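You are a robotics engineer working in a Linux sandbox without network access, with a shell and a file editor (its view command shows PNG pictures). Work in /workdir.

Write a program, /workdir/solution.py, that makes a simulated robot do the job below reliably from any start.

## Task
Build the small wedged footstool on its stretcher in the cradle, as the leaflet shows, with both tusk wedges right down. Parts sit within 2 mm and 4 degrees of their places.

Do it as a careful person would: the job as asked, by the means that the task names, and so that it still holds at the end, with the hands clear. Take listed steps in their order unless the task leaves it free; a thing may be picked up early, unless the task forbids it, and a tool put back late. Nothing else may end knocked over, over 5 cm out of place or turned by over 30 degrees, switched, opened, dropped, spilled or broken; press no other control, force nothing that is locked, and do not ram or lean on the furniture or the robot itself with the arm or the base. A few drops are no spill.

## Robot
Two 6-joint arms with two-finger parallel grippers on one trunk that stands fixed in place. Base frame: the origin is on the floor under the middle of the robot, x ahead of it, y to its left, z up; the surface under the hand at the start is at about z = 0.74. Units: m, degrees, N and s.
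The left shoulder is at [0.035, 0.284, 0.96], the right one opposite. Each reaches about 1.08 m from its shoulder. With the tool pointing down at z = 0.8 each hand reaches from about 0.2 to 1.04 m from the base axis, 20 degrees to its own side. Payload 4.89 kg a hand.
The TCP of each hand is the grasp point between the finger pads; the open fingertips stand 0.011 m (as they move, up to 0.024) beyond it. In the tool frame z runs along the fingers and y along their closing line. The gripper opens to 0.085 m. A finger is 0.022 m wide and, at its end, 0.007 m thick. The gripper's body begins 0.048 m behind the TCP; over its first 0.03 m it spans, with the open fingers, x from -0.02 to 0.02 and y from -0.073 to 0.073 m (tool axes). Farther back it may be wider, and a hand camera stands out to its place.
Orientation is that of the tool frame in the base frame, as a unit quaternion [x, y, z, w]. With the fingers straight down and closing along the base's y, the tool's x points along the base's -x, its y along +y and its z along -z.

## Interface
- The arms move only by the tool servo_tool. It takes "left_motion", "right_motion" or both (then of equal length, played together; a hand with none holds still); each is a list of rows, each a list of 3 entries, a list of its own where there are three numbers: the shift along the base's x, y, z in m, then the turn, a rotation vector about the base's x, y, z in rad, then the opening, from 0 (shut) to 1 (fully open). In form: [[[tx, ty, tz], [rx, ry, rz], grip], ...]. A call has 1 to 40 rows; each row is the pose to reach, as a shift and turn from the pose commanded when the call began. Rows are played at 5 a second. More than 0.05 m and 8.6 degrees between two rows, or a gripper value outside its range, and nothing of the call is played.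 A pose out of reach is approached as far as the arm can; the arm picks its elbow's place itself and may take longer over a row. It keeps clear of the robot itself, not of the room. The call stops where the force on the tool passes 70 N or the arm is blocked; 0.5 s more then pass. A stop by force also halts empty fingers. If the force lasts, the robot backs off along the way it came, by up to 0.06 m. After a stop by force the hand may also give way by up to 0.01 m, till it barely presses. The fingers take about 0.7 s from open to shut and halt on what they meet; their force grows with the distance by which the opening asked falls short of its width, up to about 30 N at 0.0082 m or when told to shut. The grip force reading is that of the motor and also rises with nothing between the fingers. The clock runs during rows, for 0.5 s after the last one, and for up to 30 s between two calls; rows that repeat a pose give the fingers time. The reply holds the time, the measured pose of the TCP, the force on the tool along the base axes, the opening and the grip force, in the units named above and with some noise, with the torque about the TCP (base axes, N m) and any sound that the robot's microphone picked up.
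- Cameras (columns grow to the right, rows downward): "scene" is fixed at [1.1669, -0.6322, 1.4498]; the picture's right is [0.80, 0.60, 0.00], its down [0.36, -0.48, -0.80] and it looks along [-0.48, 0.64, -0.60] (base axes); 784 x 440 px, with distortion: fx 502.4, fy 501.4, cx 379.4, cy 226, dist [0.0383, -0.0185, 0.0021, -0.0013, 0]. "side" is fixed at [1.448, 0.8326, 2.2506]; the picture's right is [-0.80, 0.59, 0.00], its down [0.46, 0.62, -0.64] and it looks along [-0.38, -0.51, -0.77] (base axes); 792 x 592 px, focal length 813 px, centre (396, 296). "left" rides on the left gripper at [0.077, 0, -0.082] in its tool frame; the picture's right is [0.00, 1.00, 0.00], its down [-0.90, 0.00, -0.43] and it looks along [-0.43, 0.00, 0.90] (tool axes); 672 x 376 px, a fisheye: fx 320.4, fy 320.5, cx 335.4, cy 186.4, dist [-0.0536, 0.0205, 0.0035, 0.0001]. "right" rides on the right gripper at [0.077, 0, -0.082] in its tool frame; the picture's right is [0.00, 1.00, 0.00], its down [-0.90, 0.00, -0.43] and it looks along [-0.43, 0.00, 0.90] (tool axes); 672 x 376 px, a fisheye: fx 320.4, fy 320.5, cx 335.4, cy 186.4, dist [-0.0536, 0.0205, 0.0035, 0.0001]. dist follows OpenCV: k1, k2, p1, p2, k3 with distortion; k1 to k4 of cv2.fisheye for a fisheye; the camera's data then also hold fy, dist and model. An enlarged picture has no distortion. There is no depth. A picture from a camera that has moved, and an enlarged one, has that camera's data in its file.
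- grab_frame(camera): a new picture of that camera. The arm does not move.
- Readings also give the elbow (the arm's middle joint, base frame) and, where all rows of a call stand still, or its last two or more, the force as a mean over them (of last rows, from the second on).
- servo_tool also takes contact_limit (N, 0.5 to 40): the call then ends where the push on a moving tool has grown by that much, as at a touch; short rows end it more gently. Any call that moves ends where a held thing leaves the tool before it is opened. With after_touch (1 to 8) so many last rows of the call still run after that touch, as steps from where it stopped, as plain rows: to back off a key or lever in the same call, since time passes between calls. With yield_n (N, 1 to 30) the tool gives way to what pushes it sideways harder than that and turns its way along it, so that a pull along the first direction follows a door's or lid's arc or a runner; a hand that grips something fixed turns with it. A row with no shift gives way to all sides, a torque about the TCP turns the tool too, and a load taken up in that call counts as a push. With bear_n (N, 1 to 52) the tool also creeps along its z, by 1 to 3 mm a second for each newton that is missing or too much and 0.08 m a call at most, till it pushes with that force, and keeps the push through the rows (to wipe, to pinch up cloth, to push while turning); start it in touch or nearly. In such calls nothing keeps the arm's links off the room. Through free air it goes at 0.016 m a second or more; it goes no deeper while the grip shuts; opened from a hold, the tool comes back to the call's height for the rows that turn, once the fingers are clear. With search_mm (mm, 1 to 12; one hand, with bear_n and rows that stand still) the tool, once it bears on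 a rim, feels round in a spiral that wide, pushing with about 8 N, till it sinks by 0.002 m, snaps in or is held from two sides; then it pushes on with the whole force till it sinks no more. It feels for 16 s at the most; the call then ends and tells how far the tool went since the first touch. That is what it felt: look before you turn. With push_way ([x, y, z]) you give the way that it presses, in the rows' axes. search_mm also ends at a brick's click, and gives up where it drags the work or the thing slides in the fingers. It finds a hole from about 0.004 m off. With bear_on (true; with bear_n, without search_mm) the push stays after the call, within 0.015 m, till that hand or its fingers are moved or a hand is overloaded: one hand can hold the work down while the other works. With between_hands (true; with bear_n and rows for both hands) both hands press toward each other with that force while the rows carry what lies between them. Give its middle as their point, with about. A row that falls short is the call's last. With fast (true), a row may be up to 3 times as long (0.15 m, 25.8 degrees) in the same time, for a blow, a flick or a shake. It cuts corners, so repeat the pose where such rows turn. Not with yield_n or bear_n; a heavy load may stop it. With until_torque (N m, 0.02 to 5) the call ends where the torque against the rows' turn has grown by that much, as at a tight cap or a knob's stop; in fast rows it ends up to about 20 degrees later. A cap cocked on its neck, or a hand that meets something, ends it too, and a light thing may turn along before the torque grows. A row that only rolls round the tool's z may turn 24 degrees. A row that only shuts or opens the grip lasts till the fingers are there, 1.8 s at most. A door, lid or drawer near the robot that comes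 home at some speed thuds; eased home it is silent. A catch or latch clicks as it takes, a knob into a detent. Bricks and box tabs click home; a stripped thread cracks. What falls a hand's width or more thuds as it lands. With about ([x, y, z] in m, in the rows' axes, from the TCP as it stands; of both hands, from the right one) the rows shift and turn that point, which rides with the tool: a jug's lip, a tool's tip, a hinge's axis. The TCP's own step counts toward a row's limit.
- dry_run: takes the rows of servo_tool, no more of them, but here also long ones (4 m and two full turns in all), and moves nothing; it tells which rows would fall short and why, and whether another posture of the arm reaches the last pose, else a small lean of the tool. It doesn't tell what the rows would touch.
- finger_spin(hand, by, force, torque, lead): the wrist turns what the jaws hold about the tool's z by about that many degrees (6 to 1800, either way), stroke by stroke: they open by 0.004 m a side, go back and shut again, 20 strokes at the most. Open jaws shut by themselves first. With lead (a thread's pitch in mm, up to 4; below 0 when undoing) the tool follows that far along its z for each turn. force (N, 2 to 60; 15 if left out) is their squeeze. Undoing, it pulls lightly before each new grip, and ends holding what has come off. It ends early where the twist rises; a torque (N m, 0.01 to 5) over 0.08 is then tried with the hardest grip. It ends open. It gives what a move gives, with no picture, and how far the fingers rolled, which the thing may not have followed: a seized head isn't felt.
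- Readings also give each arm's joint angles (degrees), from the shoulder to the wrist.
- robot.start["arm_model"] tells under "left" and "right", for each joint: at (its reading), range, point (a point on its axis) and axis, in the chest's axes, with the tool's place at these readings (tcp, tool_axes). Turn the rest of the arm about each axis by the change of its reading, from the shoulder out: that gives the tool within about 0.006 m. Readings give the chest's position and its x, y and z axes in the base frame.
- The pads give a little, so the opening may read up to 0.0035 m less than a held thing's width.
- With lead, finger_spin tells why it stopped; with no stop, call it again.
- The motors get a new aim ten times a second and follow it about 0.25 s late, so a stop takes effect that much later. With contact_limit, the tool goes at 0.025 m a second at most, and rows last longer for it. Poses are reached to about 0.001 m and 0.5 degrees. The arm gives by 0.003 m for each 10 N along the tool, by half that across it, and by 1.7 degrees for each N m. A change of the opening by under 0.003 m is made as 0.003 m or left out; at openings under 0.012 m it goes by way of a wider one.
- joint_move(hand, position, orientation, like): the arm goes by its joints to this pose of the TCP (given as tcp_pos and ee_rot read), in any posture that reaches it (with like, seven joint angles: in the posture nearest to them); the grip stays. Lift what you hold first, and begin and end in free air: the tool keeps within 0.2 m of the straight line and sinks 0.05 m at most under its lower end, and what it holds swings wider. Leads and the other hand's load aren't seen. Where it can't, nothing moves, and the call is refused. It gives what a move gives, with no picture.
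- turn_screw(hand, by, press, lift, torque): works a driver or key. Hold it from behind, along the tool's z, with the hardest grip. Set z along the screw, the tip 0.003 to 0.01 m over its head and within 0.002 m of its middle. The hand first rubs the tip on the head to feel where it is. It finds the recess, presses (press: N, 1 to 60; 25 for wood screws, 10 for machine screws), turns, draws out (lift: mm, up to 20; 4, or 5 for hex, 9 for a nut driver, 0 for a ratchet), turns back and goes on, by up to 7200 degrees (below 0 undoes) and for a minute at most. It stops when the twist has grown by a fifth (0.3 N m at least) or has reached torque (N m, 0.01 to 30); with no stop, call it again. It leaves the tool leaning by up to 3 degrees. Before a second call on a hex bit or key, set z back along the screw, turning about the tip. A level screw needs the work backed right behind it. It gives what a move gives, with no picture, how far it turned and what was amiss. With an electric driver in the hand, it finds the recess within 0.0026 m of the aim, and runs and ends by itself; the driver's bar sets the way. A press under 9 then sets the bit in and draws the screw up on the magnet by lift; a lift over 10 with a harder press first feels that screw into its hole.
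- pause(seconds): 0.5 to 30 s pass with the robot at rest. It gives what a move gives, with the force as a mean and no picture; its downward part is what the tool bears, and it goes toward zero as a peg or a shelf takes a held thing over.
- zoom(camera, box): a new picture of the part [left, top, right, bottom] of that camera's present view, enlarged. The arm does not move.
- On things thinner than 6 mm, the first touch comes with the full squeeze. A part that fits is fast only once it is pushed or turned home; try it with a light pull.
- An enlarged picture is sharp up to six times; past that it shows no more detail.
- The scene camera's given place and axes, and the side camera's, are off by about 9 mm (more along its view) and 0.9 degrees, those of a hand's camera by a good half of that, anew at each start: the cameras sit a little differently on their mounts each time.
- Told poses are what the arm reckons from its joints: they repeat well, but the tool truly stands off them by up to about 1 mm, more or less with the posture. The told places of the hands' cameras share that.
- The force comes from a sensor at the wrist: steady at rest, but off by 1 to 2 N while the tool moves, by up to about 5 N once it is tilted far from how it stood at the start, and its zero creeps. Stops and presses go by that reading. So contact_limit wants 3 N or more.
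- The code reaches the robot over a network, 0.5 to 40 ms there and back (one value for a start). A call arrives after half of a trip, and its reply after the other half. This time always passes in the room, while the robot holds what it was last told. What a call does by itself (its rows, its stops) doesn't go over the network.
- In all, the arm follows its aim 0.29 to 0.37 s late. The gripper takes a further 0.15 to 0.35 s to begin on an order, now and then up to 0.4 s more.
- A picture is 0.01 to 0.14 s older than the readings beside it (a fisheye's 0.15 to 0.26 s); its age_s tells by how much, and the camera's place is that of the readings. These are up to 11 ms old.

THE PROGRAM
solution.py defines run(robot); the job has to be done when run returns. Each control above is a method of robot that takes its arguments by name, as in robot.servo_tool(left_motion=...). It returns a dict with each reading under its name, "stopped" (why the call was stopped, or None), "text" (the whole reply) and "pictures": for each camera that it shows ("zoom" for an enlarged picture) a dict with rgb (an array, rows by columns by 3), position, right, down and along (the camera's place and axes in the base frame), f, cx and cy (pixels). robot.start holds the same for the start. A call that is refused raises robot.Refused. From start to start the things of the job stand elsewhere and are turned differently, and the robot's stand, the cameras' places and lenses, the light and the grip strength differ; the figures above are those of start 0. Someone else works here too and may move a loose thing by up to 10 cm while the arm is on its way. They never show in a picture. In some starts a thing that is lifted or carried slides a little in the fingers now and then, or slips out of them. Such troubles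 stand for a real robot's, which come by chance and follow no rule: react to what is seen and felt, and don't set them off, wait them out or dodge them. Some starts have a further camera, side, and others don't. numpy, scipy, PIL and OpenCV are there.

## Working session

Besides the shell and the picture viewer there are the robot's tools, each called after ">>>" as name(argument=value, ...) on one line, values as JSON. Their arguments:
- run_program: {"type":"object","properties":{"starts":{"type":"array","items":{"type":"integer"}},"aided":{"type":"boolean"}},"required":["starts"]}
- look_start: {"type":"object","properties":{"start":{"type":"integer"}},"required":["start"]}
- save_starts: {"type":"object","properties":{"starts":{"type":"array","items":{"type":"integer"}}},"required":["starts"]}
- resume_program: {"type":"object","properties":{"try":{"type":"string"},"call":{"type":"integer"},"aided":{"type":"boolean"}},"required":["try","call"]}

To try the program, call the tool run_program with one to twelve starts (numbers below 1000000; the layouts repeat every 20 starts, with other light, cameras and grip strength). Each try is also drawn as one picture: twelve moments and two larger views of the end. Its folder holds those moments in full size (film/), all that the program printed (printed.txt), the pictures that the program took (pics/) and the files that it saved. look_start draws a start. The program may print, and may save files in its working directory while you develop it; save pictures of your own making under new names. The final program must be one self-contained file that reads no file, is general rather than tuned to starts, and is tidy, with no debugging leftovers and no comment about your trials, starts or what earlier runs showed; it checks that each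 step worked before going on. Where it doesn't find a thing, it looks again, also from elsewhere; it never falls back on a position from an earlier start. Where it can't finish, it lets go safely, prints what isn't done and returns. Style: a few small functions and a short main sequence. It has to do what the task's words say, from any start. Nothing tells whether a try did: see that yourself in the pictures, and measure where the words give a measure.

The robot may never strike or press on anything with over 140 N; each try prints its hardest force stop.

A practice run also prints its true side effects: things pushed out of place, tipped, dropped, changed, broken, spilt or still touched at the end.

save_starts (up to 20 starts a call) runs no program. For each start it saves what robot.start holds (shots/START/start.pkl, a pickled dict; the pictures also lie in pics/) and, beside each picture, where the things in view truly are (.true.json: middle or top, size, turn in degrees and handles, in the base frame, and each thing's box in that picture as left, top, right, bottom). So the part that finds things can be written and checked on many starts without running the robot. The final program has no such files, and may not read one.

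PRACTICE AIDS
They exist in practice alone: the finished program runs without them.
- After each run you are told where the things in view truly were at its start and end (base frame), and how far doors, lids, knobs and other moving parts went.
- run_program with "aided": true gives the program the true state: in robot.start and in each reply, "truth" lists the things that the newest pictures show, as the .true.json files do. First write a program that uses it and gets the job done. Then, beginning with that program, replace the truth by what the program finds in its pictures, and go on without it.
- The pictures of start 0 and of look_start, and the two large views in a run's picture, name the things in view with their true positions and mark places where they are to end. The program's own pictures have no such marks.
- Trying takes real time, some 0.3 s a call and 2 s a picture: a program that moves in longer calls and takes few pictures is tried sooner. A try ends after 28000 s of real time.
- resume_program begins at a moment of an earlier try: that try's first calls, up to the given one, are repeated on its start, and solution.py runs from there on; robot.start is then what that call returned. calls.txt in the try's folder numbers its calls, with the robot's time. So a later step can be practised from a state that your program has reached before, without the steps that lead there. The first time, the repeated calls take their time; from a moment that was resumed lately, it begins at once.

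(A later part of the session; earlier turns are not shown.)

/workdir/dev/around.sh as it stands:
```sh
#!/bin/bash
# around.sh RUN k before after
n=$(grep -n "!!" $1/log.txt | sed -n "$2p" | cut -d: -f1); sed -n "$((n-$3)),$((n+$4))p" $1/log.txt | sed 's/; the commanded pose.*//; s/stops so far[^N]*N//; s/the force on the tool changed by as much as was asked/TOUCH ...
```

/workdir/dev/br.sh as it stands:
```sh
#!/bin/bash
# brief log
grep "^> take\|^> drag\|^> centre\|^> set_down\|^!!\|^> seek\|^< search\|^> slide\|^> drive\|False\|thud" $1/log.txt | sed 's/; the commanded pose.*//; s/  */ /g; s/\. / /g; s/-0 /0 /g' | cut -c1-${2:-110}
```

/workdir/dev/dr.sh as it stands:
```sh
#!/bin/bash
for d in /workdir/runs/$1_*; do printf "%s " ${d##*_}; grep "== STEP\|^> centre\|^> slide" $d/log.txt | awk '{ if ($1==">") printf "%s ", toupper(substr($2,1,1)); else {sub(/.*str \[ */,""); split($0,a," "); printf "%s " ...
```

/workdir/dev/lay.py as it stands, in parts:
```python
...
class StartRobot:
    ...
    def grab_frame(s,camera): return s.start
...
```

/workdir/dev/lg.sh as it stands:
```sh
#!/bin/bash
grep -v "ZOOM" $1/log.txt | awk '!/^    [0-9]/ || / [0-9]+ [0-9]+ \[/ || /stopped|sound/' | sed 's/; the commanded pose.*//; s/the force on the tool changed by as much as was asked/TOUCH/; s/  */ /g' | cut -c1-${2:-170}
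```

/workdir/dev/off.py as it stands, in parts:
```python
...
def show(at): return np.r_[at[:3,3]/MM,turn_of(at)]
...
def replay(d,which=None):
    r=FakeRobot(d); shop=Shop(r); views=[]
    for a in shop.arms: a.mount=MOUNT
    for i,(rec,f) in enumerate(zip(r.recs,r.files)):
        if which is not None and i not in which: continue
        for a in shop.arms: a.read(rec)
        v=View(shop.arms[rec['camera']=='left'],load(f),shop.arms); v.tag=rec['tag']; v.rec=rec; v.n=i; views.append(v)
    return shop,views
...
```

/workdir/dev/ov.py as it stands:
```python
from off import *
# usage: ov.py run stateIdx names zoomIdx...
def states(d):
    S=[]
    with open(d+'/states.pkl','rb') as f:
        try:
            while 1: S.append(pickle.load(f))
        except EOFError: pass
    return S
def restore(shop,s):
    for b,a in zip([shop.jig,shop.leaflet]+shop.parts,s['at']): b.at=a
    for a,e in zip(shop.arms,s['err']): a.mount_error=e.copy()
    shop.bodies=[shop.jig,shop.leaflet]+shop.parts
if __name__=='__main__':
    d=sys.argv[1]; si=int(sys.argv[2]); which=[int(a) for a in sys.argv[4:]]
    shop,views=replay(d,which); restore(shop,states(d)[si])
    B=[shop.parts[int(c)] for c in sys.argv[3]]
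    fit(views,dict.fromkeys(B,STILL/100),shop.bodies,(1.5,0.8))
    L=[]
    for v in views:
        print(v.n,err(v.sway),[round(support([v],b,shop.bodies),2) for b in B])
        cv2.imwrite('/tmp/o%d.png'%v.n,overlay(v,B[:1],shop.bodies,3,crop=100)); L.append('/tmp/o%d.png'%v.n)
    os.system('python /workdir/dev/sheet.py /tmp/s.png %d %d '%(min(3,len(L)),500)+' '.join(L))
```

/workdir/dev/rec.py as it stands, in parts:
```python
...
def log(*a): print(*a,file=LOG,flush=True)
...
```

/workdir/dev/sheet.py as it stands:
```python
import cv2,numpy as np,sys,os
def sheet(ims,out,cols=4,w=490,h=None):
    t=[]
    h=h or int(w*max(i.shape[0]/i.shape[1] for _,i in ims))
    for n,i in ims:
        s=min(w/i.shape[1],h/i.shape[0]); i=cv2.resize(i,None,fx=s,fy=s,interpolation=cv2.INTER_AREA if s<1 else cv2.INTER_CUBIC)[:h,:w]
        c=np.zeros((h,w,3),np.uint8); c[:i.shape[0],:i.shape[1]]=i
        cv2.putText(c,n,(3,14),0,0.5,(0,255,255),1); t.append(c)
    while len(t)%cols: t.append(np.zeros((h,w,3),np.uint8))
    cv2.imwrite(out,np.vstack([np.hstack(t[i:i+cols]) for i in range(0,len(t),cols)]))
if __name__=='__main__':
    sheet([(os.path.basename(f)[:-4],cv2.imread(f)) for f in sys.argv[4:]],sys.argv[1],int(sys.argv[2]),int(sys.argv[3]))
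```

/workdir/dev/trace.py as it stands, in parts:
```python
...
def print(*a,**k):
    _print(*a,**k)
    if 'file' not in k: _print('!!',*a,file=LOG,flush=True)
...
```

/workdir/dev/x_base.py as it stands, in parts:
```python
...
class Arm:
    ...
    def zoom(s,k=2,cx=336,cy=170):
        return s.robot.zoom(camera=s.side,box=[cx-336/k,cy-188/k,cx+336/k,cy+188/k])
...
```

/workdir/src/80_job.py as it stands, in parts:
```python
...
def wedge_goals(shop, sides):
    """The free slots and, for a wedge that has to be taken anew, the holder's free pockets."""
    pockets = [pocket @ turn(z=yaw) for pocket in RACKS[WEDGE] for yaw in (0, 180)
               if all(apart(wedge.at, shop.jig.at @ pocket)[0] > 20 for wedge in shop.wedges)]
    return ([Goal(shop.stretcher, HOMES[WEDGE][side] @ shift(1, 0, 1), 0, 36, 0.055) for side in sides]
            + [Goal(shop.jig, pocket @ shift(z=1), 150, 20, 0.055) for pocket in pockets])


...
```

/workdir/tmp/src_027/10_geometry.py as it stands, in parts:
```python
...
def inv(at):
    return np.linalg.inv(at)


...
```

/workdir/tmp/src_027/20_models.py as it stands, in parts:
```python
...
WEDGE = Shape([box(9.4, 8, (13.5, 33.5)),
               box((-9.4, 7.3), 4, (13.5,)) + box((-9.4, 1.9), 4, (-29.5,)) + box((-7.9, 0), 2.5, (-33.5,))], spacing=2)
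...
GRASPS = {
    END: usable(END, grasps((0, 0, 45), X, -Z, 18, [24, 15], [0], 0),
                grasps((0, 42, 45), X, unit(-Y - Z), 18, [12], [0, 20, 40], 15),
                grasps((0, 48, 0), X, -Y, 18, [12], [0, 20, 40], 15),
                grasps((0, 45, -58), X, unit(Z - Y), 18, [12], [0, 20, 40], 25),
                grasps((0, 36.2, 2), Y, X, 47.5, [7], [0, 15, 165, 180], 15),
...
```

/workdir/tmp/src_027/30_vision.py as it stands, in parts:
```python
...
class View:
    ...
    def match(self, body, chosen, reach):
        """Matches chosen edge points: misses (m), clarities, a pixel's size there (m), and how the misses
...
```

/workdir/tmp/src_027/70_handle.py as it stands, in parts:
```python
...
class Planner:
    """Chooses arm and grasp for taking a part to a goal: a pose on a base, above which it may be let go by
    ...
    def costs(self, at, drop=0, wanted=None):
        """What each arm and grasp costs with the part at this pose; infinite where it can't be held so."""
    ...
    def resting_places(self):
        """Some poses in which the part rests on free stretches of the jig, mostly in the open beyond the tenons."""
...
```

```bash
cd /workdir; dev/dr.sh 028 | cut -c1-200; dev/br.sh runs/028_start304 | sed -n 9,60p; dev/br.sh runs/028_start304 | grep "set_down\|take" | sort | uniq -c | sort -rn | head -14
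```

```text
start301 -0.2 -0.2 S 0.6 0.6 S 0.8 0.2 0.1 0.2 0.3 0.6 
start302 -0.2 -0.2 S 2.2 2.2 S -1. 1.2 -0.2 0.3 0.5 -1.2 C 0.5 
start303 0.3 0.3 S -0.4 -0.4 S -0.4 -0.4 -0.4 -0.4 -0.4 -0.4 -0.4 -0.4 -0.5 -0.5 -0.4 -0.4 -0.5 -0.4 -0.4 -0.6 
start304 -0.1 -0.1 S -0.1 -0.1 S -1. -0.7 -0.7 -0.7 -0.7 -0.7 -0.7 -0.7 -0.7 -0.7 -0.7 -0.7 -0.7 -0.7 -0.7 -0.7 -0.7 -0.7 -0.7 -0.7 -0.7 -0.6 -0.6 -0.6 -0.6 -0.6 -0.6 -0.6 -0.6 -0.6 -0.6 -0.6 -0.6 -0.
start305 -0.1 -0.1 S -0.4 -0.4 S 0.4 -0.2 -0.2 -0.4 -0.3 0.2 
start306 -0.1 -0.1 S 0.7 0.7 S -0.2 0.8 0.6 0.5 0.4 0.1 
start307 0.3 0.3 S -0.4 -0.4 S 0.1 -0.5 -0.3 0.1 0.1 0.1 0.1 0.1 0.1 0.1 0.1 0. 0.1 0.1 -0.1 0.4 0.5 
start308 0.1 0.1 S -0. -0. S -0.5 -0.1 -0.4 -0.3 -0.3 -0.3 -0.3 -0.4 -0.4 -0.6 
start309 0.2 0.2 S 0.1 0.1 S -0.7 -0.7 -0.8 -0.6 -0.8 -0.7 
start321 0.1 0.1 S -0. -0. S -0.9 -0.7 -0.7 -0.7 -0.8 -0.8 -0.7 -0.7 -0.7 -0.6 -0.6 -0.6 -0.6 -0.6 -0.6 -0.6 -0.2 -1. -0.7 
start323 0.1 0.1 S -0.9 -0.9 S 0.8 -0.6 -0.7 -0.6 0.3 0.4 
start324 0.3 0.3 S -0.8 -0.8 S -0.4 -0.9 -0.9 -1.1 -1.5 -0.6 
> take right wedge grasp([ 5 0 41 180 0 0.] w16 c0)
> set_down right wedge goal(stretcher [-104 0 2 0 0 180.])
!! Mishap: stopped in row 20 (right hand): the held thing left the tool
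< search True 5.9s
> seek wedge
< search True 2.5s
> drag wedge
> seek wedge
< search True 2.2s
> take right wedge grasp([-18 0 24 127 0 127.] w16 c38)
> set_down right wedge goal(jig [-110 -180 7 -91 38 108.])
> take right wedge grasp([-18 0 24 127 0 127.] w16 c38)
> set_down right wedge goal(jig [-110 -200 7 -62 62 74.])
> take right wedge grasp([-17 0 30 147 0 103.] w16 c32)
> set_down right wedge goal(jig [ -70 -200 7 -116 0 138.])
> take right wedge grasp([-17 0 30 147 0 103.] w16 c32)
> set_down right wedge goal(jig [ -50 -180 7 91 38 -108.])
> take right wedge grasp([-17 0 30 147 0 103.] w16 c32)
> set_down right wedge goal(jig [ -70 -180 7 91 38 -108.])
> take right wedge grasp([-17 0 30 147 0 103.] w16 c32)
> set_down right wedge goal(jig [ -90 -160 7 91 38 -108.])
> take right wedge grasp([-17 0 30 147 0 103.] w16 c32)
> set_down right wedge goal(jig [ -90 -140 7 91 38 -108.])
> take right wedge grasp([-17 0 30 147 0 103.] w16 c32)
> set_down right wedge goal(jig [ -50 -200 7 91 38 -108.])
> take right wedge grasp([-17 0 30 147 0 103.] w16 c32)
> set_down right wedge goal(jig [ -50 -200 7 91 38 -108.])
> take right wedge grasp([-17 0 30 147 0 103.] w16 c32)
> set_down right wedge goal(jig [ -30 -180 7 91 38 -108.])
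> take right wedge grasp([-17 0 30 147 0 103.] w16 c32)
> set_down right wedge goal(jig [ -70 -160 7 91 38 -108.])
> take right wedge grasp([-17 0 30 147 0 103.] w16 c32)
> set_down right wedge goal(jig [ -90 -160 7 91 38 -108.])
> take right wedge grasp([-17 0 30 147 0 103.] w16 c32)
> set_down right wedge goal(jig [ -50 -180 7 -116 0 138.])
> take right wedge grasp([-17 0 30 147 0 103.] w16 c32)
> set_down right wedge goal(jig [ -70 -180 7 -116 0 138.])
> take right wedge grasp([-17 0 30 147 0 103.] w16 c32)
> set_down right wedge goal(jig [ -50 -200 7 -116 0 138.])
> take right wedge grasp([-17 0 30 147 0 103.] w16 c32)
> set_down right wedge goal(jig [ -50 -200 7 -116 0 138.])
> take right wedge grasp([-17 0 30 147 0 103.] w16 c32)
> set_down right wedge goal(jig [ -10 -220 7 -116 0 138.])
> take right wedge grasp([-17 0 30 147 0 103.] w16 c32)
> set_down right wedge goal(jig [ -10 -220 7 -116 0 138.])
> take right wedge grasp([-17 0 30 147 0 103.] w16 c32)
> set_down right wedge goal(jig [ -50 -200 7 -116 0 138.])
!! Mishap: the work makes no headway
> take right wedge grasp([-17 0 30 147 0 103.] w16 c32)
> set_down right wedge goal(jig [ -70 -320 7 -116 0 138.])
> take right wedge grasp([-15 0 34 160 0 83.] w16 c29)
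> set_down right wedge goal(jig [ -10 -320 7 -116 0 138.])
    222 > take right wedge grasp([-17 0 30 147 0 103.] w16 c32)
     45 > take right wedge grasp([-15 0 34 160 0 83.] w16 c29)
     19 > take right wedge grasp([-20 0 31 147 0 103.] w16 c38)
     19 > set_down right wedge goal(jig [ -50 -200 7 91 38 -108.])
     16 > set_down right wedge goal(jig [ -30 -180 7 91 38 -108.])
     14 > set_down right wedge goal(jig [ -10 -180 7 91 38 -108.])
     13 > set_down right wedge goal(jig [ -70 -180 7 91 38 -108.])
     12 > set_down right wedge goal(jig [ -90 -200 7 91 38 -108.])
     10 > set_down right wedge goal(jig [ -50 -180 7 91 38 -108.])
     10 > set_down right wedge goal(jig [ -30 -200 7 91 38 -108.])
     10 > set_down right wedge goal(jig [ -10 -200 7 91 38 -108.])
      8 > set_down right wedge goal(jig [ -90 -180 7 91 38 -108.])
      7 > take right wedge grasp([-18 0 24 127 0 127.] w16 c38)
      7 > set_down right wedge goal(jig [ -50 -200 7 -116 0 138.])
```

```bash
cd /workdir && dev/around.sh runs/028_start303 3 7 2; dev/around.sh runs/028_start303 4 12 1; dev/br.sh runs/028_start303 | sed -n 9,60p
```

```text
 1153.1 right 22 [ 778.7 -180.5 1041.9] F [0.9, -0.2, -1.4] gap 0.0851 0.1
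 1155.9 right 11 [ 868.4 -129.8 1042. ] F [0.4, -0.1, -1.4] gap 0.0851 0.0
1155.9 ZOOM 133 right inspect f 1790.6
 fit wedge 4 sup 0.71 moved [-0.1 -0. 0.2 0. -0.1 0. ] 
> take right wedge grasp([-10. 0. 38. 172. 0. 54.] w16 c24)
 1157.9 right 22 [ 867.7 -130.1 1136.7] F [1.3, -0.2, -1.1] gap 0.0851 0.1
 1161.2 right 13 [ 817.8 -195.5 970.7] F [1.8, -0.5, -1.2] gap 0.0851 0.0
!! Mishap: the right hand was held up
> stand_clear
 1166.2 right 22 [ 542.9 -409.6 1094.5] F [0.0, -0.1, -0.1] gap 0.0851 0.2
 fit end 4 sup 0.73 moved [-0.2 -0.1 0.3 -0. 0. -0. ] 
 fit end 4 sup 0.76 moved [-0. -0.2 0.3 -0. -0. 0. ] 
> inspect right [wedge] 2
 1487.1 right 14 [ 880.6 -268. 1042. ] F [-0.9, 1.4, 1.2] gap 0.0851 0.2
1487.1 ZOOM 173 right inspect f 1786.4
 1491.1 right 16 [ 606.9 -218.4 1042.2] F [0.5, -0.5, -0.8] gap 0.0851 0.0
1491.1 ZOOM 174 right inspect f 1786.4
 fit wedge 4 sup 0.65 moved [-0.3 2.2 0.6 0. -0. 0.2] 
> take right wedge grasp([ 2. 0. 41. 179. 0. 16.] w16 c2)
 1495.8 right 17 [ 889.2 -327.4 889.5] F [-0.6, 0.2, 0.1] gap 0.0851 0.1
1495.8 ZOOM 175 right take f 1166.0
 fit wedge 1 sup 0.40 moved [ 0.1 -0.1 0. -0. 0. 0. ] 
!! Mishap: the wedge has moved
> stand_clear
> take right wedge grasp([ 8 0 41 179 0 -16.] w16 c2)
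!! Mishap: stopped in row 6 (right hand): the held thing left the tool
< search True 5.5s
> seek wedge
< search True 2.6s
> take right wedge grasp([ -3 24 -22 69 69 -69.] w13 c94)
> set_down right wedge goal(jig [ -30 -340 7 0 122 133.])
> take right wedge grasp([ 0 15 38 101 101 -42.] w18.7 c32)
> set_down right wedge goal(jig [ 80 -230 38 0 0 90.])
> take right wedge grasp([ 8 0 41 179 0 -16.] w16 c2)
> set_down right wedge goal(stretcher [-104 0 2 0 0 180.])
!! Mishap: stopped in row 12 (right hand): the held thing left the tool
< search True 5.2s
> seek wedge
< search True 2.6s
> take right wedge grasp([-25 0 -30 103 0 147.] w8 c96)
> set_down right wedge goal(jig [ -70 -160 7 -91 38 108.])
> take right wedge grasp([-25 0 -30 103 0 147.] w8 c96)
> set_down right wedge goal(jig [ -70 -180 7 -91 38 108.])
> take right wedge grasp([-23 0 -22 127 0 127.] w8 c94)
> set_down right wedge goal(jig [ -30 -320 7 -116 0 138.])
> take right wedge grasp([-10 0 38 172 0 54.] w16 c24)
!! Mishap: the right hand was held up
> take right wedge grasp([-10 0 38 172 0 54.] w16 c24)
> set_down right wedge goal(jig [ 80 -230 38 0 0 -90.])
> take right wedge grasp([ 8 0 41 179 0 -16.] w16 c2)
> set_down right wedge goal(stretcher [-104 0 2 0 0 180.])
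> drive_wedge wedge 0
> take right wedge grasp([ 2 0 41 179 0 16.] w16 c2)
!! Mishap: the wedge has moved
> take right wedge grasp([ 2 0 41 179 0 16.] w16 c2)
> set_down right wedge goal(stretcher [104 0 2 0 0 0.])
> drive_wedge wedge 1
> take left seat grasp([ 2 40 6 0 -165 -0.] w43 c4)
> set_down left seat goal(stretcher [ 0 0 62 0 0 0.])
!! The footstool is built.
!! time 1852.6 pictures 215 cpu 230
```

```bash
cd /workdir/dev && cat lay.py q3.py two.sh; cat > /tmp/r.py <<'E'
from ov import *
d='/workdir/runs/028_start304'
shop,views=replay(d,[]); S=states(d)
for k in (12,16):
    restore(shop,S[k])
    for a in shop.arms: a.tool=a.rest
    w=min(shop.wedges,key=lambda w:w.at[2,3])
    print(show(inv(shop.jig.at)@w.at), len(GRASPS[WEDGE]))
    p=Planner(shop,w); goals=wedge_goals(shop,{0,1})
    t=time.time(); start=p.costs(w.at); print('t',time.time()-t)
    def ls(c): return [(p.holds[i][0].name[0],show(p.holds[i][1].at).round().astype(int).tolist(),round(c[i])) for i in np.argsort(c)[:6] if c[i]<np.inf]
    print('start',np.isfinite(start).sum(),ls(start))
    for g in goals:
        c=p.costs(g.base.at@g.offset,g.drop); print(g.base.name,show(g.offset),np.isfinite(c).sum(),'common',ls(c+start))
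    final = np.min([p.costs(goal.base.at @ goal.offset, goal.drop) + goal.cost for goal in goals], axis=0)
    R=[]
    for o in p.resting_places():
        at=shop.jig.at@o; c=p.costs(at)
        R.append(((c+final).min(),(c+start).min(),np.isfinite(c).sum(),show(o).round()))
    print(len(R),sum(r[0]<np.inf for r in R),sum(r[1]<np.inf for r in R))
    for r in R:
        if r[0]+r[1]<np.inf: print(r)
    print(time.time()-t)
E
PYTHONPATH=.:$PYTHONPATH python /tmp/r.py
```

```text
from ov import *
LAY={0:(0.74,-0.03),1:(0.79,0.07),3:(0.79,-0.03),4:(0.84,0.02),5:(0.79,-0.08)}
class StartRobot:
    start=pickle.load(open('/workdir/shots/0/start.pkl','rb'))
    def grab_frame(s,camera): return s.start
shop=Shop(StartRobot())
def lay(k,dy=0,stage=0):
    shop.jig.at=pose([LAY[k][0]+0.02,LAY[k][1],0.752]); J=shop.jig.at
    shop.leaflet.at=J@LEAFLET_PLACE@shift(y=dy); shop.stretcher.at=J@CRADLE; shop.seat.at=J@RACKS[SEAT][0]
    for i in (0,1):
        shop.ends[i].at=J@(RACKS[END][i] if stage<1 else CRADLE@HOMES[END][i]); shop.wedges[i].at=J@(RACKS[WEDGE][i] if stage<2 else CRADLE@HOMES[WEDGE][i])
    for a in shop.arms: a.tool=a.rest
    shop.driven=set()
# ideal run-through of the recovery of fallen wedges
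from q1 import *
k=int(sys.argv[1]); w=shop.wedges[1]; items=[]; T0=time.time(); tally={}; R=np.random.default_rng(1); worst=0
for at in falls(k,150,int(sys.argv[3]) if len(sys.argv)>3 else 0):
    if time.time()-T0>float(sys.argv[2]): break
    lay(k,0,1); free=R.integers(2)
    if R.random()<0.5: shop.wedges[0].at=shop.stretcher.at@HOMES[WEDGE][1-free]; sides={free}
    else: sides={0,1}
    w.at=at; seq=''; trail=[]
    while len(seq)<7:
        t=time.time(); P=Planner(shop,w); p=P.plan(wedge_goals(shop,sides)); trail.append(((inv(shop.jig.at)@w.at)[:2,3]/MM).round())
        if p:
            if p.goal.base is shop.stretcher: seq+='S'; break
            seq+='p' if p.goal.drop else 'r'
            w.at=p.goal.base.at@p.goal.offset@shift(z=-1) if p.goal.drop else scattered(p.goal.base.at@p.goal.offset,leeway(1.5,1.5,0,0,0,2),1)[0]
        else:
            h=first(P.hauls())
            if not h: seq+='X'; break
            seq+='d'; w.at=h[2][-1]@inv(h[2][0])@w.at
        worst=max(worst,time.time()-t)
    tally[seq]=tally.get(seq,0)+1
    if len(seq)>4 or seq[-1]!='S': print(k,seq,sides,*trail,round(time.time()-t))
    items.append((at,(0,0,255) if seq[-1]!='S' else (0,200,200) if len(seq)>4 else (0,70,0)))
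print(k,tally,'worst',round(worst)); draw(k,sorted(items,key=lambda i:i[1][2]))
#!/bin/bash
export OMP_NUM_THREADS=1 OPENBLAS_NUM_THREADS=1; f=$1; a=$2; b=$3; shift 3
cd /workdir/dev; python $f $a "$@" & python $f $b "$@"; wait
python -c "
import cv2,numpy as np
cv2.imwrite('/tmp/m.png',np.hstack([cv2.imread('/tmp/m%d.png'%k) for k in ($a,$b)]))"
[ -90.04 -160.09    7.06   90.85   37.74 -108.11] 398
t 0.12864327430725098
start 15 [('r', [-17, 0, 30, 147, 0, 103], 39), ('r', [-20, 0, 31, 147, 0, 103], 42), ('r', [-18, 0, 24, 127, 0, 127], 45), ('r', [-22, 0, 32, 147, 0, 103], 45), ('r', [-10, 0, 38, 172, 0, 54], 48), ('r', [-21, 0, 24, 127, 0, 127], 48)]
stretcher [-103.5    0.     2.5    0.     0.   180. ] 57 common []
stretcher [103.5   0.    2.5   0.    0.    0. ] 61 common []
jig [  80.  -290.5   37.5    0.     0.    90. ] 37 common []
jig [  80.  -290.5   37.5   -0.    -0.   -90. ] 37 common []
160 26 16
8.504907846450806
[ -29.77 -179.78    7.02   90.93   37.76 -108.1 ] 398
t 0.05348086357116699
start 21 [('r', [-17, 0, 30, 147, 0, 103], 41), ('r', [-15, 0, 34, 160, 0, 83], 42), ('r', [-20, 0, 31, 147, 0, 103], 44), ('r', [-17, 0, 35, 160, 0, 83], 45), ('r', [-13, 0, 36, 166, 0, 69], 45), ('r', [-22, 0, 32, 147, 0, 103], 47)]
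stretcher [-103.5    0.     2.5    0.     0.   180. ] 57 common []
stretcher [103.5   0.    2.5   0.    0.    0. ] 61 common []
jig [  80.  -290.5   37.5    0.     0.    90. ] 37 common []
jig [  80.  -290.5   37.5   -0.    -0.   -90. ] 37 common []
160 22 16
8.74577260017395
```

```bash
cd /workdir && awk '$2>1150 && $2<1163' runs/028_start303/calls.txt; dev/around.sh runs/028_start307 2 7 2; dev/br.sh runs/028_start307 | sed -n 9,70p; cat > /tmp/s.py <<'E'
import glob,re
# calls that ended early without a stop
for f in sorted(glob.glob('/workdir/runs/02[5-8]_*/log.txt')):
    last=0
    for l in open(f):
        m=re.match(r'\s+([\d.]+) (left|right) (\d+) ',l)
        if m:
            t=float(m[1]); n=int(m[3])
            if t-last<n*0.2+0.3 and 'stopped' not in l: print(f[14:27],round(t-last,1),l.strip()[:150])
            last=t
E
python /tmp/s.py
```

```text
453 1153.1 s servo_tool
454 1155.9 s servo_tool
455 1155.9 s zoom
456 1157.9 s servo_tool
457 1161.2 s servo_tool
> bring [wedge]
 826.8 left 12 [ 529.8 419.8 1099.9] F [0.9, 0.3, -0.2] gap 0.0851 0.1
> inspect right [wedge] 2
 834.9 right 17 [ 593.2 -42.4 1041.3] F [-0.2, -0.6, 0.0] gap 0.0851 0.0
834.9 ZOOM 93 right inspect f 1786.4
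 840.1 right 22 [ 595. 228.8 1042. ] F [-0.3, -0.7, -0.2] gap 0.0851 0.0
 842.0 right 6 [ 595.7 266.1 1040.9] F [-1.3, -12.5, -2.6] gap 0.0851 0.0
!! Mishap: the right hand was held up
> stand_clear
 847.1 right 22 [ 537.5 -332.5 1093.3] F [0.4, 0.9, 0.0] gap 0.0851 0.0
> take right wedge grasp([ 8 0 41 179 0 -16.] w16 c2)
> set_down right wedge goal(stretcher [-104 0 2 0 0 180.])
> drive_wedge wedge 0
> take right wedge grasp([ 5 0 41 180 0 0.] w16 c0)
!! Mishap: stopped in row 11 (right hand): the held thing left the tool
< search True 5.4s
> seek wedge
< search True 2.2s
> take left wedge grasp([-14 0 43 0 145 -0.] w16 c48)
> set_down left wedge goal(jig [-70 160 7 -62 62 74.])
!! Mishap: the right hand was held up
> take right wedge grasp([-17 0 30 147 0 103.] w16 c32)
> set_down right wedge goal(jig [ 10 -200 7 91 38 -108.])
> take right wedge grasp([-10 0 38 172 0 54.] w16 c24)
> set_down right wedge goal(jig [ 80 -230 38 0 0 -90.])
< set_down False 5.6s
> set_down right wedge goal(jig [ 12 -199 6 91 38 -108.])
!! Mishap: the wedge does not go to its place
> take right wedge grasp([-13 0 36 166 0 69.] w16 c26)
> set_down right wedge goal(jig [ 80 -230 38 0 0 -90.])
> take right wedge grasp([ 5 0 41 180 0 0.] w16 c0)
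!! Mishap: stopped in row 13 (right hand): the held thing left the tool
< search True 5.5s
> seek wedge
< search True 2.6s
> take right wedge grasp([-17 0 30 147 0 103.] w16 c32)
> set_down right wedge goal(jig [ -70 -180 7 62 62 -74.])
> take right wedge grasp([-10 0 38 172 0 54.] w16 c24)
> set_down right wedge goal(jig [ 80 -230 38 0 0 -90.])
< set_down False 5.6s
> set_down right wedge goal(jig [ -70 -180 7 62 62 -74.])
!! Mishap: the wedge does not go to its place
> take right wedge grasp([-13 0 36 166 0 69.] w16 c26)
> set_down right wedge goal(jig [ 80 -230 38 0 0 -90.])
< set_down False 5.4s
> set_down right wedge goal(jig [ -69 -184 7 64 61 -76.])
!! Mishap: the wedge does not go to its place
> take right wedge grasp([-10 0 38 172 0 54.] w16 c24)
> set_down right wedge goal(jig [ 80 -230 38 0 0 -90.])
> take right wedge grasp([ 5 0 41 180 0 0.] w16 c0)
> set_down right wedge goal(stretcher [104 0 2 0 0 0.])
> drive_wedge wedge 1
> take left seat grasp([ 0 40 7 0 180 0.] w43 c0)
> set_down left seat goal(stretcher [ 0 0 62 0 0 0.])
!! The footstool is built.
!! time 2437.6 pictures 321 cpu 295
028_start303/ 2.0 1157.9 right 22  [ 867.7 -130.1 1136.7] F [1.3, -0.2, -1.1] gap 0.0851 0.1
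```

```bash
cd /workdir && n=$(grep -n "< set_down False" runs/028_start307/log.txt | head -1 | cut -d: -f1); sed -n "$((n-62)),${n}p" runs/028_start307/log.txt | grep -v "ZOOM\|held 1\|^> \|^< " | sed 's/; the commanded pose.*//; s/the force on the tool changed by as much as was asked/TOUCH/; s/  */ /g' | cut -c1-140; awk '$2>833 && $2<848' runs/028_start307/calls.txt; cp solution.py tmp/sol_028.py; cat > solution.py <<'E'
import numpy as np, cv2
def run(robot):
    print(robot.start['text'])
    ims=[robot.grab_frame(camera=c)['pictures'][c]['rgb'] for c in ('scene','left','right')]
    cv2.imwrite('own.png',np.vstack([cv2.resize(i,(784,440)) for i in ims])[:,:,::-1])
E
```

```text
 1092.4 right 22 4 [ 848.3 -301.4 867.3] F [-0.3, 0.6, -0.3] gap 0.016 39.2
 1093.3 right 1 4 [ 848.3 -301.4 867.4] F [-0.4, 0.4, -0.1] gap 0.016 38.9
 fit wedge held 4 sup 0.81 moved [ 2. 0. -2.4 -0. -0.1 0. ] 
 1098.4 right 20 4 [ 871. -299.2 888.2] F [-2.1, 0.8, -1.3] gap 0.016 38.8
 fit wedge held 4 sup 0.83 moved [ 1.1 0.8 -1.4 -1.9 0. -1. ] 
 1102.9 right 17 4 [ 889. -298.7 887.6] F [-3.0, 1.5, -0.7] gap 0.016 39.4
 fit wedge held 4 sup 0.70 moved [-1.7 0.9 1.6 0. 0. 0. ] 
 1106.6 right 22 6 [ 890.6 -300.6 874.7] F [-2.5, 0.9, 0.7] gap 0.016 38.8 stopped in row 12 (right hand): TOUCH
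 1109.5 right 10 4 [ 890.3 -299.3 889.2] F [-2.6, 1.1, -1.3] gap 0.016 38.6
 fit wedge held 4 sup 0.68 moved [-0.3 0.1 0.6 0. -0.4 0. ] 
 1113.4 right 22 7 [ 890. -300.8 874.5] F [-2.6, 0.2, -0.5] gap 0.016 38.5 stopped in row 13 (right hand): TOUCH
 1116.3 right 10 4 [ 890.7 -298. 889.3] F [-2.4, 1.5, -1.7] gap 0.016 38.5
 fit wedge held 4 sup 0.74 moved [-0.4 0. 0.2 -0. 0.3 -0. ] 
 1120.2 right 22 8 [ 890.1 -299.8 874.8] F [-2.7, 0.6, 0.0] gap 0.016 38.8 stopped in row 13 (right hand): TOUCH
 1123.1 right 10 4 [ 890.4 -299.1 888.6] F [-2.7, 1.0, -1.6] gap 0.016 38.7
 fit wedge held 4 sup 0.71 moved [-0.6 0. 0.7 -0. -0.1 0. ] 
 1126.9 right 22 9 [ 889.3 -302.4 874.6] F [-2.6, 0.2, -0.1] gap 0.016 38.9 stopped in row 13 (right hand): TOUCH
 1129.9 right 10 4 [ 891.2 -299. 889.2] F [-2.6, 0.7, -0.6] gap 0.016 38.8
 fit wedge held 4 sup 0.72 moved [-0.5 0. 0.5 0. 0.1 -0. ] 
 1133.8 right 22 10 [ 891.7 -300.9 874.9] F [-2.7, 1.2, 0.0] gap 0.016 38.9 stopped in row 13 (right hand): TOUCH
 1136.8 right 10 4 [ 890.6 -299.2 888.5] F [-2.7, 1.3, -1.0] gap 0.016 38.7
 fit wedge held 4 sup 0.70 moved [-0.8 -0. 0.7 -0. -0.1 0. ] 
 1140.8 right 22 11 [ 889.4 -300.7 874.8] F [-2.3, 1.4, -0.4] gap 0.016 38.5 stopped in row 14 (right hand): TOUCH
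320 834.9 s servo_tool
321 834.9 s zoom
322 840.1 s servo_tool
323 842.0 s servo_tool
324 847.1 s servo_tool
```

>>> resume_program(try="028_start307", call=323)

```text
start 307: the program ran to its end; ended at 842 s after 3 calls; force stops 0; side effects: none; picture: runs/029_start307/film.png
truly, at the start (base frame, m): stool end middle [0.73, -0.345, 0.826], turned 90.0 degrees; stool end middle [0.705, 0.21, 0.826], turned -180.0 degrees; tusk wedge middle [0.89, -0.37, 0.788], turned 90.0 degrees; tusk wedge middle [0.89, -0.31, 0.788], turned 90.0 degrees; stool seat middle [0.855, 0.215, 0.772], turned 90.0 degrees; footstool leaflet middle [0.522, -0.08, 0.873], turned 90.0 degrees; stool stretcher middle [0.79, -0.08, 0.828], turned 90.0 degrees
truly, at the end (base frame, m): stool end middle [0.79, -0.164, 0.826], turned 90.0 degrees; stool end middle [0.789, 0.005, 0.826], turned 90.0 degrees; tusk wedge middle [0.741, 0.081, 0.759], turned 90.0 degrees; tusk wedge middle [0.79, -0.183, 0.829], turned -89.0 degrees; stool seat middle [0.855, 0.215, 0.772], turned 90.0 degrees; footstool leaflet middle [0.522, -0.08, 0.873], turned 90.0 degrees
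time_s: 842.0
left_tcp_pos: [0.5303, 0.4229, 1.1015]
left_ee_rot: [-0.005, 1.0, -0.008, -0.001]
left_wrist_force: [1.8, 12.3, 3.1]
left_mean force: [2.26, 12.48, 2.84]
left_moment: [-0.73, 0.11, 0.24]
left_finger_gap: 0.084
left_grip_force: 0.0
left_joint angles: [-17.4, -5.2, 0.0, 101.0, 95.4, 89.1, -16.8]
left_elbow: [0.025, 0.4022, 1.383]
right_tcp_pos: [0.5958, 0.2662, 1.0408]
right_ee_rot: [0.625, 0.755, 0.16, 0.115]
right_wrist_force: [-1.3, -12.5, -2.6]
right_mean force: [-1.69, -12.38, -2.31]
right_moment: [1.01, -0.29, 0.77]
right_finger_gap: 0.0851
right_grip_force: 0.2
right_joint angles: [46.4, 45.2, 0.0, 49.0, 113.8, 101.8, 123.7]
right_elbow: [0.2631, -0.197, 1.2591]
right joints allow a turn about the tool's z of: [50.0, -300.0]
chest position: [0.0002, -0.0001, 0.96]
chest axes: [[1.0, 0.0, 0.0], [0.0, 1.0, 0.0], [0.0, 0.0, 1.0]]
```

```bash
cd /workdir && cp tmp/sol_028.py solution.py; grep "ZOOM" runs/028_start307/log.txt | awk '$1>1070 && $1<1118'; n=$(grep -n "^    1092.4" runs/028_start307/log.txt | head -1 | cut -d: -f1); sed -n "$((n-22)),${n}p" runs/028_start307/log.txt | grep -v "ZOOM\|held 1" | sed 's/; the commanded pose.*//; s/the force on the tool changed by as much as was asked/TOUCH/; s/  */ /g' | cut -c1-140
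```

```text
1072.2 ZOOM 122 right take f 1097.9
1086.3 ZOOM 123 right carry f 710.1
1093.3 ZOOM 124 right carry f 715.5
1098.4 ZOOM 125 right carry f 733.7
1102.9 ZOOM 126 right aim f 590.5
1102.9 ZOOM 127 left aim f 338.8
1109.5 ZOOM 128 right aim f 595.5
1109.5 ZOOM 129 left aim f 338.8
1116.3 ZOOM 130 right aim f 595.5
1116.3 ZOOM 131 left aim f 338.8
 1058.6 right 22 [ 604.2 -380.9 1086.9] F [0.2, 0.1, -0.5] gap 0.0851 0.0
 1061.1 right 9 [ 530.4 -420.5 1100. ] F [0.8, -0.4, 0.6] gap 0.0851 0.1
> inspect right [wedge] 2
 1064.4 right 11 [ 583.2 -245.5 1041.9] F [-1.0, 0.1, -0.7] gap 0.0851 0.1
 1068.0 right 14 [ 730.6 -501.3 1042. ] F [0.5, 0.1, 0.5] gap 0.0851 0.0
 fit wedge 4 sup 0.76 moved [ 0.5 0.3 -0.5 -0.1 -0.2 -0. ] 
> take right wedge grasp([-10. 0. 38. 172. 0. 54.] w16 c24)
 1072.2 right 14 [ 766.8 -333.9 817.3] F [0.1, -1.5, 2.1] gap 0.0851 0.1
 fit wedge 1 sup 0.80 moved [-0.2 0.3 0.1 -0. 0. -0. ] 
 1074.4 right 3 [ 766.8 -334. 817.4] F [0.2, -1.3, 2.0] gap 0.0263 0.0
 1078.2 right 16 5 [ 795.9 -304.4 776.6] F [-0.2, -1.2, 2.4] gap 0.0263 0.1 stopped in row 16 (right hand): TOUCH
 1079.5 right 3 [ 795. -305.4 777.8] F [-0.1, -1.1, 1.6] gap 0.0263 0.1
 1081.4 right 3 [ 795. -305.4 777.7] F [-0.4, -1.2, 1.8] gap 0.016 39.3
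> set_down right wedge goal(jig [ 80. -230. 38. -0. -0. -90.])
> carry right wedge
 1086.3 right 21 4 [ 823. -303.1 811.5] F [-0.1, -0.3, 0.4] gap 0.016 38.6
 fit wedge held 4 sup 0.85 moved [-5. 0.6 -1.6 -0.6 -6.9 -0.2] 
 1092.4 right 22 4 [ 848.3 -301.4 867.3] F [-0.3, 0.6, -0.3] gap 0.016 39.2
```

```bash
cd /workdir && python - <<'E'
import glob,os,cv2,numpy as np
F=sorted(glob.glob('runs/028_start307/pics/*zoom.png'),key=lambda f:int(os.path.basename(f).split('_')[0]))
im=cv2.imread('runs/029_start307/own.png')
for i in range(3): cv2.imwrite('/tmp/a%d.png'%i,im[440*i:440*i+440])
os.system('python dev/sheet.py /tmp/s.png 3 520 /tmp/a0.png /tmp/a1.png /tmp/a2.png '+' '.join(F[i] for i in (123,126,127)))
E
```

```text
(no output)
```

View /tmp/s.png

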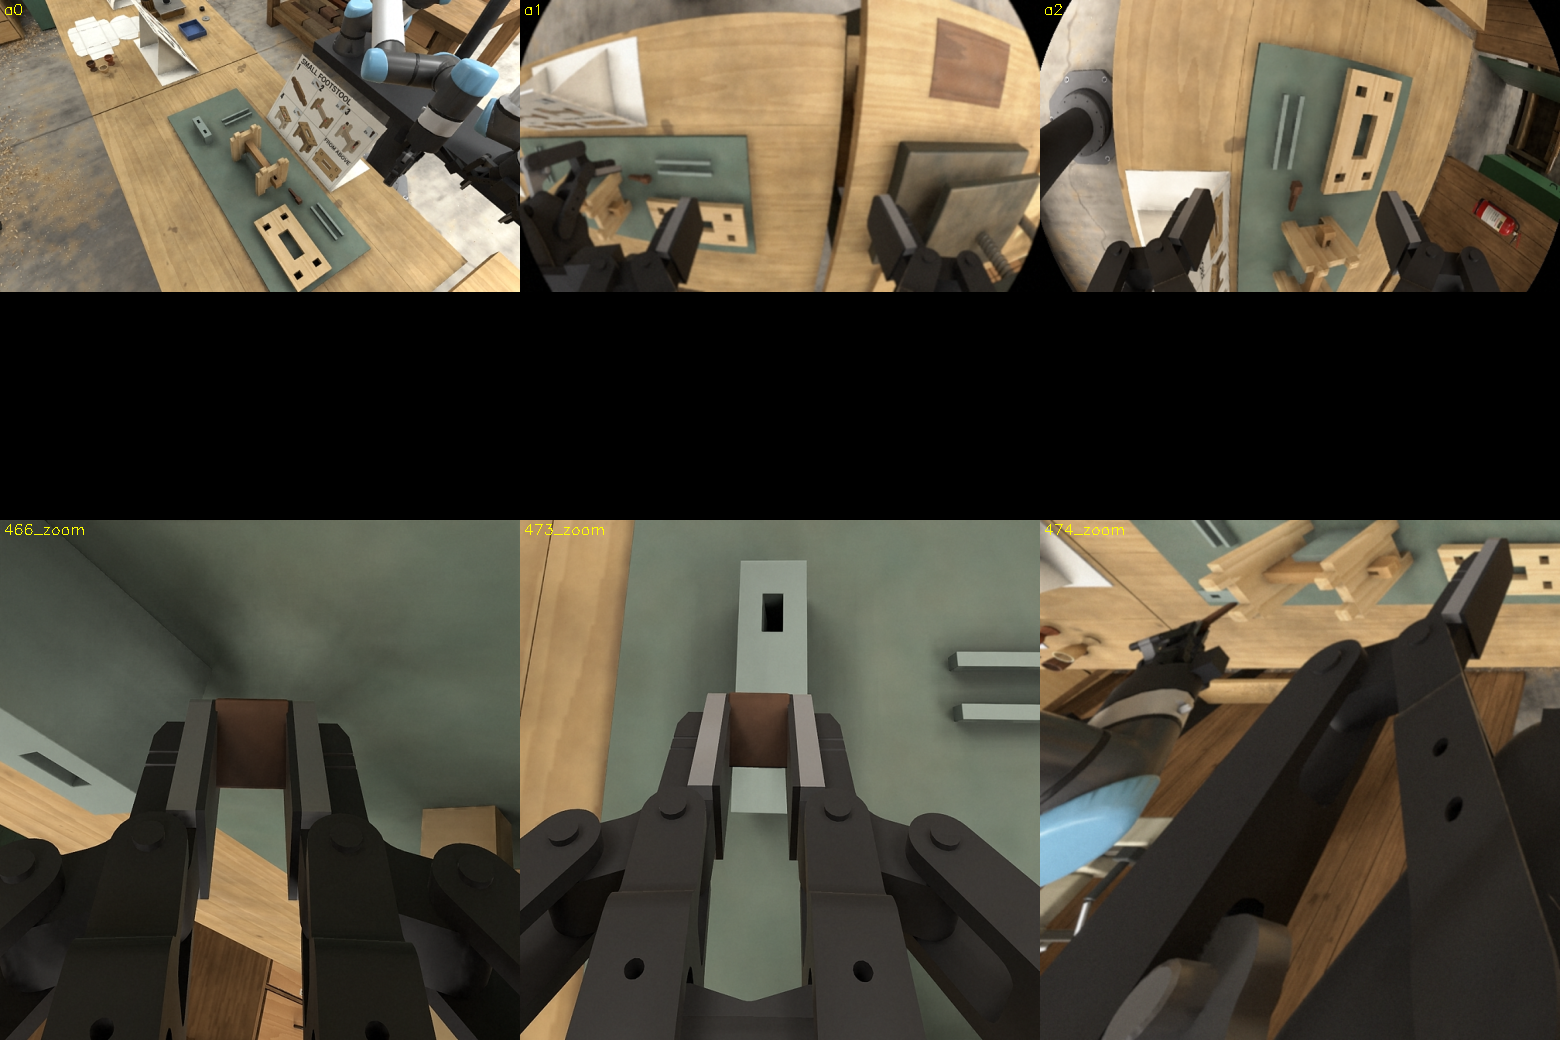

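```bash
cd /workdir && cat > solution.py <<'E'
def run(robot):
    print(robot.start['text']); print({k:v for k,v in robot.start.items() if k not in('pictures','text','arm_model') and not k.startswith('left')})
E
```

```text
(no output)
```

>>> resume_program(try="028_start303", call=456)

```text
start 303: the program ran to its end; ended at 1158 s after 0 calls; force stops 0; side effects: none; picture: runs/030_start303/film.png
truly, at the start (base frame, m): stool end middle [0.73, -0.295, 0.826], turned 90.0 degrees; stool end middle [0.705, 0.26, 0.826], turned -180.0 degrees; tusk wedge middle [0.89, -0.32, 0.788], turned 90.0 degrees; tusk wedge middle [0.89, -0.26, 0.788], turned 90.0 degrees; stool seat middle [0.855, 0.265, 0.772], turned 90.0 degrees; footstool leaflet middle [0.527, -0.034, 0.873], turned 90.0 degrees; stool stretcher middle [0.79, -0.03, 0.828], turned 90.0 degrees
truly, at the end (base frame, m): stool end middle [0.79, -0.115, 0.826], turned 90.0 degrees; stool end middle [0.789, 0.053, 0.826], turned 90.0 degrees; tusk wedge middle [0.89, -0.32, 0.788], turned 90.0 degrees; tusk wedge middle [0.78, -0.349, 0.759], turned 180.0 degrees; stool seat middle [0.855, 0.265, 0.772], turned 90.0 degrees; stool stretcher middle [0.79, -0.031, 0.828], turned 90.0 degrees; footstool jig board middle [0.81, -0.03, 0.783], turned 90.0 degrees
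time_s: 1157.9
left_tcp_pos: [0.5301, 0.4197, 1.0998]
left_ee_rot: [0.0, 1.0, -0.002, 0.0]
left_wrist_force: [0.5, -0.5, -0.1]
left_moment: [0.08, 0.08, -0.01]
left_finger_gap: 0.0851
left_grip_force: 0.0
left_joint angles: [-16.7, -5.3, 0.0, 101.3, 95.9, 89.7, -16.6]
left_elbow: [0.024, 0.4021, 1.3831]
right_tcp_pos: [0.8676, -0.13, 1.1367]
right_ee_rot: [0.922, 0.336, 0.067, 0.179]
right_wrist_force: [1.3, -0.2, -1.1]
right_moment: [-0.04, 0.13, -0.06]
right_finger_gap: 0.0851
right_grip_force: 0.1
right_joint angles: [16.3, 60.5, 0.0, 2.9, 72.9, 110.0, 154.5]
right_elbow: [0.413, -0.309, 1.1691]
right hand out of reach, approached as far as the arm can: row 3 (row 3: joint 3 at its end (1 is at the shoulder); short by 0.005 m and 0.0 degrees)
right joints allow a turn about the tool's z of: [20.0, -330.0]
chest position: [0.0, -0.0001, 0.9601]
chest axes: [[1.0, 0.0, 0.0], [0.0, 1.0, 0.0], [0.0, 0.0, 1.0]]
{'stopped': None, 'time_s': 1157.9, 'right_tcp_pos': [0.8676, -0.13, 1.1367], 'right_ee_rot': [0.922, 0.336, 0.067, 0.179], 'right_wrist_force': [1.3, -0.2, -1.1], 'right_moment': [-0.04, 0.13, -0.06], 'right_finger_gap': 0.0851, 'right_grip_force': 0.1, 'right_joint angles': [16.3, 60.5, 0.0, 2.9, 72.9, 110.0, 154.5], 'right_elbow': [0.413, -0.309, 1.1691], 'right hand out of reach, approached as far as the arm can': 'row 3 (row 3: joint 3 at its end (1 is at the shoulder); short by 0.005 m and 0.0 degrees)', "right joints allow a turn about the tool's z of": [20.0, -330.0], 'chest position': [0.0, -0.0001, 0.9601], 'chest axes': [[1.0, 0.0, 0.0], [0.0, 1.0, 0.0], [0.0, 0.0, 1.0]]}
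```

```bash
cd /workdir && cp tmp/sol_028.py solution.py
```

```text
(no output)
```

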